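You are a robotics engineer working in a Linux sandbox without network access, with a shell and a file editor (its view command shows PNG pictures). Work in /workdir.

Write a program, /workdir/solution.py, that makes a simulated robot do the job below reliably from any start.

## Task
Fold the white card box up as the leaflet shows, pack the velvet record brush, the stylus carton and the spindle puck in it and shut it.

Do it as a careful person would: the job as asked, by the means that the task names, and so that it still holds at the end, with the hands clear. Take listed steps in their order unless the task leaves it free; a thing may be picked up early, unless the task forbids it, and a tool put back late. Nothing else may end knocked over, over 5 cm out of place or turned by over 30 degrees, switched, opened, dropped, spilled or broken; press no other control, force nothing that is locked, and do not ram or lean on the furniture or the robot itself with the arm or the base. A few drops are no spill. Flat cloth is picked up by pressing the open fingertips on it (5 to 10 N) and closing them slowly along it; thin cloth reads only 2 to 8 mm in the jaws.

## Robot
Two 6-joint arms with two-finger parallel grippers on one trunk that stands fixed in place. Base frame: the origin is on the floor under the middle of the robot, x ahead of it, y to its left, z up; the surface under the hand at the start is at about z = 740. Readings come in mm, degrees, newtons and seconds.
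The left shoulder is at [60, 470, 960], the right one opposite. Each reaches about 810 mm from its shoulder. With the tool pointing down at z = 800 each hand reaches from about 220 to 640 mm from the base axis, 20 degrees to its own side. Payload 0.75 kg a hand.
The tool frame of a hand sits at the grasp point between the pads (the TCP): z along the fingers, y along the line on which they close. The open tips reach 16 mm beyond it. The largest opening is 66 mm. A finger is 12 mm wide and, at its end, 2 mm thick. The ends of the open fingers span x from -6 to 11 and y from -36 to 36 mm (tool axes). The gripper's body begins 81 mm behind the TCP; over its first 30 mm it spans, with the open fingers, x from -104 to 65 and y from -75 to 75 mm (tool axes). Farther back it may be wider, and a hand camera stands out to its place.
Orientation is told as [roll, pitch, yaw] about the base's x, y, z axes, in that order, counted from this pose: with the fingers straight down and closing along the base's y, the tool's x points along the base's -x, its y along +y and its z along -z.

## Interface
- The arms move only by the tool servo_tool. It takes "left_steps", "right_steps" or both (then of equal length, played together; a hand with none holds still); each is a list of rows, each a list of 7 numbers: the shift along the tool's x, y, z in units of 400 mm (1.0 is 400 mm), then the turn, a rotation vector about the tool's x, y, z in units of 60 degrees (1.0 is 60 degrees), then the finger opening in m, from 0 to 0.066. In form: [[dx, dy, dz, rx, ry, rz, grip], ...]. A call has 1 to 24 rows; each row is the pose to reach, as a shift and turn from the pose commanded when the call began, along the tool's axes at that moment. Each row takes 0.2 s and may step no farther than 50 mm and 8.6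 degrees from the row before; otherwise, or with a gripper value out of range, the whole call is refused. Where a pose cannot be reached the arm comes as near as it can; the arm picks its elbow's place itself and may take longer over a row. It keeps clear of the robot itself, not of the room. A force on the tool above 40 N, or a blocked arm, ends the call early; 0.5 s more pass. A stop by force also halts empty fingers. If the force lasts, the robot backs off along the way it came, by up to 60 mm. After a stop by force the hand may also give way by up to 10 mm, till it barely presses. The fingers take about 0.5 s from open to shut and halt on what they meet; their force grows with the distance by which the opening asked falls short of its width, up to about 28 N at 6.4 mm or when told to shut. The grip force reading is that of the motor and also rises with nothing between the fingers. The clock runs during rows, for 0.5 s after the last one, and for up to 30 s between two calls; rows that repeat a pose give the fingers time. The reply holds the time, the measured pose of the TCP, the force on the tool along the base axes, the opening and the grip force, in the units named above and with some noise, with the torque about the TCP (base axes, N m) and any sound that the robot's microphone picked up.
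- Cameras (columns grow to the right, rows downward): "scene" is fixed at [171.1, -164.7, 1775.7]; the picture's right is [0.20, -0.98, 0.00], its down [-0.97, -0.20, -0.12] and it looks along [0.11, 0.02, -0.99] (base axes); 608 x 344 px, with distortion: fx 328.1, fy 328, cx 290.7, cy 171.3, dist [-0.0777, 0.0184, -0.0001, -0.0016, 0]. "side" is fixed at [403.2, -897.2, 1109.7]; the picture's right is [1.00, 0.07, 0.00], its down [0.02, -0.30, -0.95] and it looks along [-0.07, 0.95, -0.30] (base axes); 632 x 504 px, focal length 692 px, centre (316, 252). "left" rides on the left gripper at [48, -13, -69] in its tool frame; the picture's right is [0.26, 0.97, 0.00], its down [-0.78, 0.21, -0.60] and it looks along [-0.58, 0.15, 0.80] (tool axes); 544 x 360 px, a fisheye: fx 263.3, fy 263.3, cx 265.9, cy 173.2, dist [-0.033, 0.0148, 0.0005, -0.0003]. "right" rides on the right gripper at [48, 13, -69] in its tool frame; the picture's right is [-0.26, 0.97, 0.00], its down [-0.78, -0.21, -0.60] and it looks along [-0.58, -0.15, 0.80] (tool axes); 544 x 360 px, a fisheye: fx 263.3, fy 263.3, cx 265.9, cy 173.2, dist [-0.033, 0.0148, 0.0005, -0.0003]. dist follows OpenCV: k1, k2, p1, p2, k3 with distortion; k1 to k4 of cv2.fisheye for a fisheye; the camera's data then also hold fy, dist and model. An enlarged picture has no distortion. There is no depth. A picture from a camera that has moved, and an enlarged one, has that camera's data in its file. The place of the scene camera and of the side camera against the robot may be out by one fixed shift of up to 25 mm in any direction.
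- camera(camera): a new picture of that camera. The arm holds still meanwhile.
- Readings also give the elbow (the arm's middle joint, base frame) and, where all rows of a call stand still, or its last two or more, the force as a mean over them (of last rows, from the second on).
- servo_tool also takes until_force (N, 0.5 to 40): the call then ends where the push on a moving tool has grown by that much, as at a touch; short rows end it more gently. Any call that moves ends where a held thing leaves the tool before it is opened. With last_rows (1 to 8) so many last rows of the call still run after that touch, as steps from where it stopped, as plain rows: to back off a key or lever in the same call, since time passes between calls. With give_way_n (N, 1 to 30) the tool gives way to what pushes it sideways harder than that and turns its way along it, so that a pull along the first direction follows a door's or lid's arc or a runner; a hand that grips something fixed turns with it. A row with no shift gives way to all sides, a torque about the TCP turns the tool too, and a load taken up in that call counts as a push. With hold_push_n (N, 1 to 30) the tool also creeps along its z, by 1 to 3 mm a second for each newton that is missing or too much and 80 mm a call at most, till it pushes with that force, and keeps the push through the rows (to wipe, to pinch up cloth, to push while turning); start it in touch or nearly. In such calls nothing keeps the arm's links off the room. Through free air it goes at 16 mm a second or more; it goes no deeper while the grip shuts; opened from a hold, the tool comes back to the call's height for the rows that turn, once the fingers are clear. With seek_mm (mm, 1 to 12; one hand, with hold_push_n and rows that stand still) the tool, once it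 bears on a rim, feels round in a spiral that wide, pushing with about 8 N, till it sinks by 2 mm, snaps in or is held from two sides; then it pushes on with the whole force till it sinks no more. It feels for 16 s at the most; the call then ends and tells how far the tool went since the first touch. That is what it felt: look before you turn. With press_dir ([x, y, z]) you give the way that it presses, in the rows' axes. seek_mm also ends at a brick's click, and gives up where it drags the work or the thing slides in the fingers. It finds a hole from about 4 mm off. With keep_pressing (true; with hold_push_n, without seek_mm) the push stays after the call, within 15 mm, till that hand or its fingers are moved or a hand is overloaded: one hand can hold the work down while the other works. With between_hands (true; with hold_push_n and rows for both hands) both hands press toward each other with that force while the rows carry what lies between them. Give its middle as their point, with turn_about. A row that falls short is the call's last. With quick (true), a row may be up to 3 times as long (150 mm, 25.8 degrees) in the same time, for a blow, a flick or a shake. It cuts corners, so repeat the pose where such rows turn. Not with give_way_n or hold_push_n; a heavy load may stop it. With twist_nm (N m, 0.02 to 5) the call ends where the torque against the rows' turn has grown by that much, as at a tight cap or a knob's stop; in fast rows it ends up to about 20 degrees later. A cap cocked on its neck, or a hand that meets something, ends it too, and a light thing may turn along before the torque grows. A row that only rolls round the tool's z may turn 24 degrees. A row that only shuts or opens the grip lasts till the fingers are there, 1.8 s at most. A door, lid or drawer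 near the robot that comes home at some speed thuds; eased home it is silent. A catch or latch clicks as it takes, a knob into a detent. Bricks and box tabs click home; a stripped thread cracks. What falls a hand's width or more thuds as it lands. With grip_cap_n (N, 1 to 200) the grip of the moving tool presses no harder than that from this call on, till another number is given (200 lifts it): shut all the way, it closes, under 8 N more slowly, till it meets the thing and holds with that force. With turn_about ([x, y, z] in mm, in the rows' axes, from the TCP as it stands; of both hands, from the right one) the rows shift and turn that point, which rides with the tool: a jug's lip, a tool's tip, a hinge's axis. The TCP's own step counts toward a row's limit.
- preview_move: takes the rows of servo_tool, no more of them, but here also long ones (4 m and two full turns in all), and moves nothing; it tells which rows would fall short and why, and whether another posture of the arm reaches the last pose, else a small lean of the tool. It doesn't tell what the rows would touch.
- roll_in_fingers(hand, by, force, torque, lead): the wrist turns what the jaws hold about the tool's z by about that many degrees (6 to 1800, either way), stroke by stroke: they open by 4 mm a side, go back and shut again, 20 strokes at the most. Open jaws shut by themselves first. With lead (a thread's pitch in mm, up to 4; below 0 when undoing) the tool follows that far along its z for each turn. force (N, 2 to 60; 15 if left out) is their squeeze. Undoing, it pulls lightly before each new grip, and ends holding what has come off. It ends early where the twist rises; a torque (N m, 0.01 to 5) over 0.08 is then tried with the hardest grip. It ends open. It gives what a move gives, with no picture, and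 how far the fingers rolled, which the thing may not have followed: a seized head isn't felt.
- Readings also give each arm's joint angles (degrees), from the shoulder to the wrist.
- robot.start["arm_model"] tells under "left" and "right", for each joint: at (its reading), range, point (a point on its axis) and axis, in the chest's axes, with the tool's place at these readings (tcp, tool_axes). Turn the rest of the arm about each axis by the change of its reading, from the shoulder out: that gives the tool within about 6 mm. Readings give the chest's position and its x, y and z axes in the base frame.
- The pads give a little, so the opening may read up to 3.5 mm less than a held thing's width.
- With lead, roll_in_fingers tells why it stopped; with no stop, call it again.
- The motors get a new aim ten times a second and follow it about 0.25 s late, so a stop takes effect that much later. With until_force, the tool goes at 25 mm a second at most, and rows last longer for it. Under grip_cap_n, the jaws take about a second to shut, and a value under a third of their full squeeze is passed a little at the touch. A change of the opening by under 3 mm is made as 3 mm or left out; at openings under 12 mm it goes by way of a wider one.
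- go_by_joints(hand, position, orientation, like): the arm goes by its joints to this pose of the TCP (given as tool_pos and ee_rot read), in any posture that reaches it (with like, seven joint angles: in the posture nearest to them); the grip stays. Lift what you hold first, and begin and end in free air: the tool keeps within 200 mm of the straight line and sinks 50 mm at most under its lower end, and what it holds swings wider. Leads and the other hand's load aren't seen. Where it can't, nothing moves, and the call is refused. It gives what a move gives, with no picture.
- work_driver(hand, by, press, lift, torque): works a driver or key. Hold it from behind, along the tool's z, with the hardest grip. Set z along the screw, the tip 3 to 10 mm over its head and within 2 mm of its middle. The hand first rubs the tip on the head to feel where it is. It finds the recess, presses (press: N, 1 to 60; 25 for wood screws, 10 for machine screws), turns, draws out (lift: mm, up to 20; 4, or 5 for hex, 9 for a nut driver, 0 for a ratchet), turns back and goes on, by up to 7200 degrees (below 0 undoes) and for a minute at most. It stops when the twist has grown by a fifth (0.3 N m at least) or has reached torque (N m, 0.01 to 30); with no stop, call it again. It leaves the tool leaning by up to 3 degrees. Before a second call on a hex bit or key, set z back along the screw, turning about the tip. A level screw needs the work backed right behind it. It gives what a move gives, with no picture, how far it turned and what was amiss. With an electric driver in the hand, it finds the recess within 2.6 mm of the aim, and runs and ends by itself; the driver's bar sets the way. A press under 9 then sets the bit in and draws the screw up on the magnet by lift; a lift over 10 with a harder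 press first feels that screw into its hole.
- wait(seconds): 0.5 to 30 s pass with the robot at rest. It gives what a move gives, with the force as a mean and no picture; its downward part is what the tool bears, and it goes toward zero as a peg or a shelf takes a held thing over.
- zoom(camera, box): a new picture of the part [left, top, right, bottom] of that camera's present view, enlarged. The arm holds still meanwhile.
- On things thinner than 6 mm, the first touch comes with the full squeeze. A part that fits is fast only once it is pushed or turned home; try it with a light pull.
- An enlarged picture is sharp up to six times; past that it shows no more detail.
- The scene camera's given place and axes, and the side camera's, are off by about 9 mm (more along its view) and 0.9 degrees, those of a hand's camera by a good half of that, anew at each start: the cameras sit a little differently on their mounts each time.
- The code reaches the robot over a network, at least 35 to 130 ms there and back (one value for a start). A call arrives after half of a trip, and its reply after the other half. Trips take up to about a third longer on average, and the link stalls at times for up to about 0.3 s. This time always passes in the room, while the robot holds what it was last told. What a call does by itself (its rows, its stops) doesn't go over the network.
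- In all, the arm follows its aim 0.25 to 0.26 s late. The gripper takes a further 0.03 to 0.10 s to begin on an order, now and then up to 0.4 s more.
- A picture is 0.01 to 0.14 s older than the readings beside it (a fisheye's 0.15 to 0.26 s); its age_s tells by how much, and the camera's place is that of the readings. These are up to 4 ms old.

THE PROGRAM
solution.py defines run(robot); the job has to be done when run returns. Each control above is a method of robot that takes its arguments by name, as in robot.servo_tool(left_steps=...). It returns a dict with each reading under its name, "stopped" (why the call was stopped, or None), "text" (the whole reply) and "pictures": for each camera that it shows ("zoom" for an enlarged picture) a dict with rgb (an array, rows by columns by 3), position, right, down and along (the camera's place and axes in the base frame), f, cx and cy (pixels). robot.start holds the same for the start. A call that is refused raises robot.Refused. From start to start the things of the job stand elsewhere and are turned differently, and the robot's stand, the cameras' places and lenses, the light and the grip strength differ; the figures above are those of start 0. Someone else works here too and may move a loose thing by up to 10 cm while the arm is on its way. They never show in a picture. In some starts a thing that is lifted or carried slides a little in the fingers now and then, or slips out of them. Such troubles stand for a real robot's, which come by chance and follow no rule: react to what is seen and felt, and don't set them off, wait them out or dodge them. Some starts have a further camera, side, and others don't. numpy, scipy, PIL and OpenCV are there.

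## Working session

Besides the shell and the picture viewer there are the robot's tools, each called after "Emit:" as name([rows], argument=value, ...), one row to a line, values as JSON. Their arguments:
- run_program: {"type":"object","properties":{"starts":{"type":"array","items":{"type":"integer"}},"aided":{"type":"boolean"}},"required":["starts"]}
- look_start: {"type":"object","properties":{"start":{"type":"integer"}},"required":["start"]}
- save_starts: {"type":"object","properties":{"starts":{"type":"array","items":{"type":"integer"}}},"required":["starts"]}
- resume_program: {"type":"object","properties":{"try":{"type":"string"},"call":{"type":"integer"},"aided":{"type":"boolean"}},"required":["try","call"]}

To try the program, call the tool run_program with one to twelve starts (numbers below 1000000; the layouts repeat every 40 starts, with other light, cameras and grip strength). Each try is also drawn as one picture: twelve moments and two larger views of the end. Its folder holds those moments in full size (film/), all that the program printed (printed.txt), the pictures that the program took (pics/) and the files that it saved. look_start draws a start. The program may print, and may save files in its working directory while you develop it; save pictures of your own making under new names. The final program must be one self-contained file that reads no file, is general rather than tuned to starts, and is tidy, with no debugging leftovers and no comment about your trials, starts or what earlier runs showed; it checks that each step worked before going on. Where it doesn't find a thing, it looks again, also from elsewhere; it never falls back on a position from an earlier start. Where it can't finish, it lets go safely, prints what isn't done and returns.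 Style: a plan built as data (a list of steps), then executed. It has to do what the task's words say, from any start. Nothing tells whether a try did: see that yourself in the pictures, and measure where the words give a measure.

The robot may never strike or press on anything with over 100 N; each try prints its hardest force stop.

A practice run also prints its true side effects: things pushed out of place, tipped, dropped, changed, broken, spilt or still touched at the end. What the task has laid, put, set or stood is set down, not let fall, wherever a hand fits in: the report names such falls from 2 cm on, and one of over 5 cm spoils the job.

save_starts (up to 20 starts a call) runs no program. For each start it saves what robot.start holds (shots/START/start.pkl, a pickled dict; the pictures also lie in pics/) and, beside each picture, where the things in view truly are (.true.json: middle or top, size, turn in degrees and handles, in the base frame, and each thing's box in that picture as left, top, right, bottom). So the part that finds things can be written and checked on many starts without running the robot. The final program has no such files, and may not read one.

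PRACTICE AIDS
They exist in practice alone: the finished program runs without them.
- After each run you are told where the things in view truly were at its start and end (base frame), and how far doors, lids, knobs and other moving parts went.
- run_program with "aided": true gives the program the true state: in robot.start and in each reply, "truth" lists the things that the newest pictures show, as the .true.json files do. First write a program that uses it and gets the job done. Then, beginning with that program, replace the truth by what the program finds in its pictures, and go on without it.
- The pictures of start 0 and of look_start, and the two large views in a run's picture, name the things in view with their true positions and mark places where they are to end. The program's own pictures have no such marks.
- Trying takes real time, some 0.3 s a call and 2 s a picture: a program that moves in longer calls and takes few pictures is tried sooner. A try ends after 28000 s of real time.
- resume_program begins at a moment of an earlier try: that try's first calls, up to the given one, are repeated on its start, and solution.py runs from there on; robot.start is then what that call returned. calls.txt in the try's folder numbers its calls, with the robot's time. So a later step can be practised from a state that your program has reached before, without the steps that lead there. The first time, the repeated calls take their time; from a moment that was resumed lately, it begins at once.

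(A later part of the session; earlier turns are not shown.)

Emit:
run_program(starts=[1,9,11,5], aided=true)

```text
start 1: the program crashed; ended at 39 s after 11 calls; force stops 0; side effects: none; picture: runs/055_start1/film.png
truly, at the start (base frame, mm): white card box middle [450.0, 249.0, 741.0], turned 34.0 degrees; velvet record brush middle [427.0, -64.0, 750.0], turned -132.0 degrees; white card box inside top [449.0, 251.0, 743.0], turned 34.0 degrees; stylus carton middle [568.0, -51.0, 749.0], turned -41.0 degrees; spindle puck middle [405.0, -223.0, 748.0], turned -91.0 degrees; white card box left side middle [356.0, 187.0, 741.0], turned to -0.0 degrees (shut 90.0, open 0.0); white card box left back ear middle [297.0, 276.0, 741.0], turned to 0.0 degrees (shut 90.0, open 0.0); white card box left front ear middle [416.0, 97.0, 741.0], turned to -0.0 degrees (shut 90.0, open 0.0); white card box back wall middle [390.0, 339.0, 741.0], turned to -0.0 degrees (shut 90.0, open 0.0); white card box front wall middle [510.0, 159.0, 741.0], turned to -0.0 degrees (shut 90.0, open 0.0); white card box wall top middle [527.0, 134.0, 741.0], turned to -0.0 degrees (shut 90.0, open 0.0); white card box left lid wing middle [246.0, 371.0, 741.0], turned to 0.0 degrees (shut 90.0, open 0.0); white card box inner wall middle [543.0, 110.0, 741.0], turned to -0.0 degrees (shut 90.0, open 0.0); white card box lid middle [333.0, 425.0, 741.0], turned to 0.0 degrees (shut 90.0, open 0.0); white card box right side middle [545.0, 312.0, 741.0], turned to -0.0 degrees (shut 90.0, open 0.0); white card box right back ear middle [485.0, 401.0, 741.0], turned to 0.0 degrees (shut 90.0, open 0.0)
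truly, at the end (base frame, mm): white card box middle [450.0, 249.0, 741.0], turned 34.0 degrees; velvet record brush middle [427.0, -64.0, 750.0], turned -132.0 degrees; white card box inside top [449.0, 251.0, 743.0], turned 34.0 degrees; stylus carton middle [568.0, -51.0, 749.0], turned -41.0 degrees; spindle puck middle [405.0, -223.0, 748.0], turned -91.0 degrees; white card box left lid wing middle [246.0, 371.0, 741.0], turned to 0.0 degrees (shut 90.0, open 0.0); white card box lid flap middle [279.0, 507.0, 741.0], turned to 0.0 degrees (shut 90.0, open 0.0); white card box lid middle [333.0, 425.0, 741.0], turned to 0.0 degrees (shut 90.0, open 0.0); white card box left back ear middle [297.0, 276.0, 741.0], turned to 0.0 degrees (shut 90.0, open 0.0); white card box back wall middle [390.0, 339.0, 741.0], turned to -0.0 degrees (shut 90.0, open 0.0); white card box right lid wing middle [417.0, 485.0, 741.0], turned to 0.0 degrees (shut 90.0, open 0.0); white card box left side middle [356.0, 187.0, 741.0], turned to -0.0 degrees (shut 90.0, open 0.0); white card box right back ear middle [485.0, 401.0, 741.0], turned to 0.0 degrees (shut 90.0, open 0.0); patching spool middle [396.0, -690.0, 767.0], turned -90.0 degrees; notions tin middle [526.0, -670.0, 757.0], turned -90.0 degrees; white card box right side middle [545.0, 312.0, 741.0], turned to -0.0 degrees (shut 90.0, open 0.0)
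truly, parts that move: white card box left side turns from 90 (shut) to 0 (open) degrees: -0 at the start, -0 to -0 on the way, -0 at the end; white card box left back ear turns from 90 (shut) to 0 (open) degrees: 0 at the start, 0 to 0 on the way, 0 at the end; white card box left front ear turns from 90 (shut) to 0 (open) degrees: -0 at the start, -0 to -0 on the way, -0 at the end; white card box back wall turns from 90 (shut) to 0 (open) degrees: -0 at the start, -0 to -0 on the way, -0 at the end; white card box front wall turns from 90 (shut) to 0 (open) degrees: -0 at the start, -0 to -0 on the way, -0 at the end; white card box wall top turns from 90 (shut) to 0 (open) degrees: -0 at the start, -0 to -0 on the way, -0 at the end; white card box left lid wing turns from 90 (shut) to 0 (open) degrees: 0 at the start, 0 to 0 on the way, 0 at the end; white card box inner wall turns from 90 (shut) to 0 (open) degrees: -0 at the start, -0 to -0 on the way, -0 at the end
Traceback (most recent call last):
  File "solution.py", line 1252, in run
    job.recover(); survey(job); calibrate(job,6); survey(job)
                                ~~~~~~~~~^^^^^^^
  File "solution.py", line 1162, in calibrate
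    job.travel(hand, aim)
    ~~~~~~~~~~^^^^^^^^^^^
  File "solution.py", line 1079, in travel
    return self.arms.fly(hand, arm.line([up], 25, 6) + across + down)
           ~~~~~~~~~~~~~^^^^^^^^^^^^^^^^^^^^^^^^^^^^^^^^^^^^^^^^^^^^^
  File "solution.py", line 428, in fly
    self.play({hand: path}, 2)
    ~~~~~~~~~^^^^^^^^^^^^^^^^^
  File "solution.py", line 1208, in dev_play
    try: _play(s,paths,*a,**k)
         ~~~~~^^^^^^^^^^^^^^^^
  File "solution.py", line 410, in play
    raise Trouble(fault)
<run_path>.Trouble: left hand out of reach, approached as far as the arm can

start 9: the program ran to its end; ended at 195 s after 56 calls; force stops 0; side effects: none; picture: runs/055_start9/film.png
truly, at the start (base frame, mm): white card box middle [270.0, 11.0, 741.0], turned -1.0 degrees; velvet record brush middle [241.0, -269.0, 750.0], turned 113.0 degrees; white card box inside top [270.0, 13.0, 743.0], turned -1.0 degrees; stylus carton middle [418.0, -183.0, 749.0], turned -77.0 degrees; spindle puck middle [356.0, -360.0, 748.0], turned -156.0 degrees; white card box front wall middle [268.0, -97.0, 741.0], turned to -0.0 degrees (shut 90.0, open 0.0); white card box right side middle [383.0, 10.0, 741.0], turned to -0.0 degrees (shut 90.0, open 0.0); white card box wall top middle [268.0, -127.0, 741.0], turned to -0.0 degrees (shut 90.0, open 0.0); white card box right front ear middle [381.0, -98.0, 741.0], turned to -0.0 degrees (shut 90.0, open 0.0); white card box back wall middle [271.0, 119.0, 741.0], turned to -0.0 degrees (shut 90.0, open 0.0); white card box left side middle [156.0, 13.0, 741.0], turned to -0.0 degrees (shut 90.0, open 0.0); white card box inner wall middle [267.0, -156.0, 741.0], turned to -0.0 degrees (shut 90.0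, open 0.0); white card box right back ear middle [384.0, 117.0, 741.0], turned to 0.0 degrees (shut 90.0, open 0.0); white card box left front ear middle [155.0, -95.0, 741.0], turned to -0.0 degrees (shut 90.0, open 0.0); white card box left back ear middle [158.0, 120.0, 741.0], turned to 0.0 degrees (shut 90.0, open 0.0); white card box lid middle [272.0, 222.0, 741.0], turned to 0.0 degrees (shut 90.0, open 0.0)
truly, at the end (base frame, mm): white card box middle [270.0, 11.0, 741.0], turned -1.0 degrees; velvet record brush middle [241.0, -269.0, 750.0], turned 113.0 degrees; white card box inside top [270.0, 13.0, 743.0], turned -1.0 degrees; stylus carton middle [418.0, -183.0, 749.0], turned -77.0 degrees; spindle puck middle [356.0, -360.0, 748.0], turned -156.0 degrees; white card box lid flap middle [274.0, 321.0, 741.0], turned to 0.0 degrees (shut 90.0, open 0.0); white card box right lid wing middle [375.0, 224.0, 741.0], turned to 0.0 degrees (shut 90.0, open 0.0); white card box lid middle [272.0, 222.0, 741.0], turned to 0.0 degrees (shut 90.0, open 0.0); white card box left lid wing middle [170.0, 227.0, 741.0], turned to 0.0 degrees (shut 90.0, open 0.0); white card box inner wall middle [267.0, -156.0, 741.0], turned to -0.0 degrees (shut 90.0, open 0.0); white card box wall top middle [268.0, -127.0, 741.0], turned to -0.0 degrees (shut 90.0, open 0.0); white card box right back ear middle [384.0, 117.0, 741.0], turned to 0.0 degrees (shut 90.0, open 0.0); white card box back wall middle [271.0, 119.0, 741.0], turned to -0.0 degrees (shut 90.0, open 0.0); white card box right front ear middle [381.0, -98.0, 741.0], turned to -0.0 degrees (shut 90.0, open 0.0); white card box front wall middle [268.0, -97.0, 741.0], turned to -0.0 degrees (shut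 90.0, open 0.0)
truly, parts that move: white card box front wall turns from 90 (shut) to 0 (open) degrees: -0 at the start, -0 to -0 on the way, -0 at the end; white card box right side turns from 90 (shut) to 0 (open) degrees: -0 at the start, -0 to -0 on the way, -0 at the end; white card box wall top turns from 90 (shut) to 0 (open) degrees: -0 at the start, -0 to -0 on the way, -0 at the end; white card box right front ear turns from 90 (shut) to 0 (open) degrees: -0 at the start, -0 to -0 on the way, -0 at the end; white card box back wall turns from 90 (shut) to 0 (open) degrees: -0 at the start, -0 to -0 on the way, -0 at the end; white card box left side turns from 90 (shut) to 0 (open) degrees: -0 at the start, -0 to -0 on the way, -0 at the end; white card box inner wall turns from 90 (shut) to 0 (open) degrees: -0 at the start, -0 to -0 on the way, -0 at the end; white card box right back ear turns from 90 (shut) to 0 (open) degrees: 0 at the start, 0 to 0 on the way, 0 at the end

start 11: the program ran to its end; ended at 168 s after 51 calls; force stops 0; side effects: none; picture: runs/055_start11/film.png
truly, at the start (base frame, mm): white card box middle [419.0, 193.0, 741.0], turned 18.0 degrees; velvet record brush middle [451.0, -108.0, 750.0], turned -24.0 degrees; white card box inside top [419.0, 194.0, 743.0], turned 18.0 degrees; stylus carton middle [443.0, -251.0, 749.0], turned -100.0 degrees; spindle puck middle [327.0, -74.0, 748.0], turned -29.0 degrees; white card box left side middle [311.0, 158.0, 741.0], turned to 0.0 degrees (shut 90.0, open 0.0); white card box left front ear middle [344.0, 56.0, 741.0], turned to -0.0 degrees (shut 90.0, open 0.0); white card box left back ear middle [279.0, 261.0, 741.0], turned to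 0.0 degrees (shut 90.0, open 0.0); white card box front wall middle [452.0, 90.0, 741.0], turned to -0.0 degrees (shut 90.0, open 0.0); white card box back wall middle [386.0, 296.0, 741.0], turned to -0.0 degrees (shut 90.0, open 0.0); white card box wall top middle [461.0, 61.0, 741.0], turned to -0.0 degrees (shut 90.0, open 0.0); white card box inner wall middle [470.0, 33.0, 741.0], turned to -0.0 degrees (shut 90.0, open 0.0); white card box right side middle [527.0, 227.0, 741.0], turned to -0.0 degrees (shut 90.0, open 0.0); white card box left lid wing middle [256.0, 366.0, 741.0], turned to 0.0 degrees (shut 90.0, open 0.0); white card box right front ear middle [559.0, 124.0, 741.0], turned to -0.0 degrees (shut 90.0, open 0.0); white card box right back ear middle [494.0, 329.0, 741.0], turned to 0.0 degrees (shut 90.0, open 0.0)
truly, at the end (base frame, mm): white card box middle [419.0, 193.0, 741.0], turned 18.0 degrees; velvet record brush middle [451.0, -108.0, 750.0], turned -24.0 degrees; white card box inside top [419.0, 194.0, 743.0], turned 18.0 degrees; stylus carton middle [443.0, -251.0, 749.0], turned -100.0 degrees; spindle puck middle [327.0, -74.0, 748.0], turned -29.0 degrees; white card box lid middle [355.0, 394.0, 741.0], turned to -0.0 degrees (shut 90.0, open 0.0); white card box lid flap middle [325.0, 488.0, 741.0], turned to 0.0 degrees (shut 90.0, open 0.0); white card box right lid wing middle [452.0, 428.0, 741.0], turned to 0.0 degrees (shut 90.0, open 0.0); white card box left lid wing middle [256.0, 366.0, 741.0], turned to 0.0 degrees (shut 90.0, open 0.0); white card box back wall middle [386.0, 296.0, 741.0], turned to -0.0 degrees (shut 90.0, open 0.0); white card box right back ear middle [494.0, 329.0, 741.0], turned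 to 0.0 degrees (shut 90.0, open 0.0); white card box left back ear middle [279.0, 261.0, 741.0], turned to 0.0 degrees (shut 90.0, open 0.0); white card box right side middle [527.0, 227.0, 741.0], turned to -0.0 degrees (shut 90.0, open 0.0); white card box left side middle [311.0, 158.0, 741.0], turned to 0.0 degrees (shut 90.0, open 0.0); patching spool middle [446.0, -740.0, 767.0], turned -90.0 degrees; white card box front wall middle [452.0, 90.0, 741.0], turned to -0.0 degrees (shut 90.0, open 0.0)
truly, parts that move: white card box left side turns from 90 (shut) to 0 (open) degrees: 0 at the start, 0 to 0 on the way, 0 at the end; white card box left front ear turns from 90 (shut) to 0 (open) degrees: -0 at the start, -0 to -0 on the way, -0 at the end; white card box left back ear turns from 90 (shut) to 0 (open) degrees: 0 at the start, 0 to 0 on the way, 0 at the end; white card box front wall turns from 90 (shut) to 0 (open) degrees: -0 at the start, -0 to -0 on the way, -0 at the end; white card box back wall turns from 90 (shut) to 0 (open) degrees: -0 at the start, -0 to -0 on the way, -0 at the end; white card box wall top turns from 90 (shut) to 0 (open) degrees: -0 at the start, -0 to -0 on the way, -0 at the end; white card box inner wall turns from 90 (shut) to 0 (open) degrees: -0 at the start, -0 to -0 on the way, -0 at the end; white card box right side turns from 90 (shut) to 0 (open) degrees: -0 at the start, -0 to -0 on the way, -0 at the end

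start 5: the program ran to its end; ended at 149 s after 48 calls; force stops 0; side effects: none; picture: runs/055_start5/film.png
truly, at the start (base frame, mm): white card box middle [405.0, 69.0, 741.0], turned -21.0 degrees; velvet record brush middle [603.0, -36.0, 750.0], turned 124.0 degrees; white card box inside top [405.0, 70.0, 743.0], turned -21.0 degrees; stylus carton middle [493.0, -256.0, 749.0], turned -10.0 degrees; spindle puck middle [437.0, -193.0, 748.0], turned -76.0 degrees; white card box left side middle [299.0, 110.0, 741.0], turned to -0.0 degrees (shut 90.0, open 0.0); white card box left front ear middle [260.0, 10.0, 741.0], turned to -0.0 degrees (shut 90.0, open 0.0); white card box right front ear middle [470.0, -73.0, 741.0], turned to -0.0 degrees (shut 90.0, open 0.0); white card box inner wall middle [343.0, -87.0, 741.0], turned to -0.0 degrees (shut 90.0, open 0.0); white card box wall top middle [354.0, -60.0, 741.0], turned to -0.0 degrees (shut 90.0, open 0.0); white card box front wall middle [365.0, -32.0, 741.0], turned to -0.0 degrees (shut 90.0, open 0.0); white card box left back ear middle [339.0, 210.0, 741.0], turned to 0.0 degrees (shut 90.0, open 0.0); white card box back wall middle [444.0, 169.0, 741.0], turned to -0.0 degrees (shut 90.0, open 0.0); white card box right side middle [510.0, 27.0, 741.0], turned to -0.0 degrees (shut 90.0, open 0.0); white card box left lid wing middle [388.0, 306.0, 741.0], turned to 0.0 degrees (shut 90.0, open 0.0); white card box right back ear middle [549.0, 127.0, 741.0], turned to 0.0 degrees (shut 90.0, open 0.0)
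truly, at the end (base frame, mm): white card box middle [405.0, 69.0, 741.0], turned -21.0 degrees; velvet record brush middle [603.0, -36.0, 750.0], turned 124.0 degrees; white card box inside top [405.0, 70.0, 743.0], turned -21.0 degrees; stylus carton middle [493.0, -256.0, 749.0], turned -10.0 degrees; spindle puck middle [437.0, -193.0, 748.0], turned -76.0 degrees; white card box left lid wing middle [388.0, 306.0, 741.0], turned to 0.0 degrees (shut 90.0, open 0.0); white card box lid flap middle [518.0, 357.0, 741.0], turned to 0.0 degrees (shut 90.0, open 0.0); white card box lid middle [482.0, 265.0, 741.0], turned to 0.0 degrees (shut 90.0, open 0.0); white card box left back ear middle [339.0, 210.0, 741.0], turned to 0.0 degrees (shut 90.0, open 0.0); white card box back wall middle [444.0, 169.0, 741.0], turned to -0.0 degrees (shut 90.0, open 0.0); white card box right lid wing middle [579.0, 231.0, 741.0], turned to 0.0 degrees (shut 90.0, open 0.0); white card box left side middle [299.0, 110.0, 741.0], turned to -0.0 degrees (shut 90.0, open 0.0); patching spool middle [396.0, -790.0, 767.0], turned -90.0 degrees; white card box inner wall middle [343.0, -87.0, 741.0], turned to -0.0 degrees (shut 90.0, open 0.0)
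truly, parts that move: white card box left side turns from 90 (shut) to 0 (open) degrees: -0 at the start, -0 to -0 on the way, -0 at the end; white card box left front ear turns from 90 (shut) to 0 (open) degrees: -0 at the start, -0 to -0 on the way, -0 at the end; white card box right front ear turns from 90 (shut) to 0 (open) degrees: -0 at the start, -0 to -0 on the way, -0 at the end; white card box inner wall turns from 90 (shut) to 0 (open) degrees: -0 at the start, -0 to -0 on the way, -0 at the end; white card box wall top turns from 90 (shut) to 0 (open) degrees: -0 at the start, -0 to -0 on the way, -0 at the end; white card box front wall turns from 90 (shut) to 0 (open) degrees: -0 at the start, -0 to -0 on the way, -0 at the end; white card box left back ear turns from 90 (shut) to 0 (open) degrees: 0 at the start, 0 to 0 on the way, 0 at the end; white card box back wall turns from 90 (shut) to 0 (open) degrees: -0 at the start, -0 to -0 on the way, -0 at the end
```

```bash
cd /workdir && ls && ls src dev && wc -l src/*.py dev/*.py && cat mk.sh && ls runs | tail -8
```

```text
__pycache__
dev
lg.sh
mk.sh
old
pics
runs
shots
solution.py
src
start0
dev:
an1.py
an2.py
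an3.py
an4.py
an5.py
an7.py
an8.py
an9.py
base.py
bot.py
bot2.py
dbg.py
e1.py
e10.py
e11.py
e12.py
e13.py
e14.py
e15.py
e16.py
e2.py
e20.py
e3.py
e4.py
e5.py
e6.py
e7.py
e8.py
e9.py
flat.py
kin.py
lay.py
mont.py
off.py
rect.py
sk.py
t1.py
t2.py
t3.py
t4.py
t5.py

src:
a_head.py
b_arm.py
c_box.py
d_eye.py
e_room.py
f_job.py
    88 src/a_head.py
   355 src/b_arm.py
   140 src/c_box.py
   242 src/d_eye.py
   124 src/e_room.py
   220 src/f_job.py
    16 dev/an1.py
    10 dev/an2.py
    35 dev/an3.py
    12 dev/an4.py
    16 dev/an5.py
    15 dev/an7.py
    26 dev/an8.py
    16 dev/an9.py
    75 dev/base.py
   118 dev/bot.py
    36 dev/bot2.py
    79 dev/dbg.py
    19 dev/e1.py
    25 dev/e10.py
    23 dev/e11.py
    17 dev/e12.py
    10 dev/e13.py
     7 dev/e14.py
    21 dev/e15.py
    18 dev/e16.py
    21 dev/e2.py
     7 dev/e20.py
    19 dev/e3.py
    13 dev/e4.py
    28 dev/e5.py
    21 dev/e6.py
    17 dev/e7.py
    28 dev/e8.py
    25 dev/e9.py
    42 dev/flat.py
    28 dev/kin.py
    15 dev/lay.py
    28 dev/mont.py
    22 dev/off.py
    18 dev/rect.py
   393 dev/sk.py
    11 dev/t1.py
    17 dev/t2.py
    15 dev/t3.py
    12 dev/t4.py
    14 dev/t5.py
  2557 total
#!/bin/bash
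# usage: [CP=runs/NNN*/cp_x.pkl] mk.sh e11  -> dev build
cd /workdir; cat src/*.py dev/dbg.py $(for n in "$@"; do echo dev/$n.py; done) > solution.py
if [ -n "$CP" ]; then f=$(ls $CP | tail -1); echo "STATE='$(base64 -w0 $f)'" >> solution.py; python3 -c "import pickle;print('$f call',pickle.load(open('$f','rb'))['n'])"; else echo "STATE=None" >> solution.py; fi
python3 -m py_compile solution.py
051_start8
052_start8
053_start8
054_start8
055_start1
055_start11
055_start5
055_start9
```

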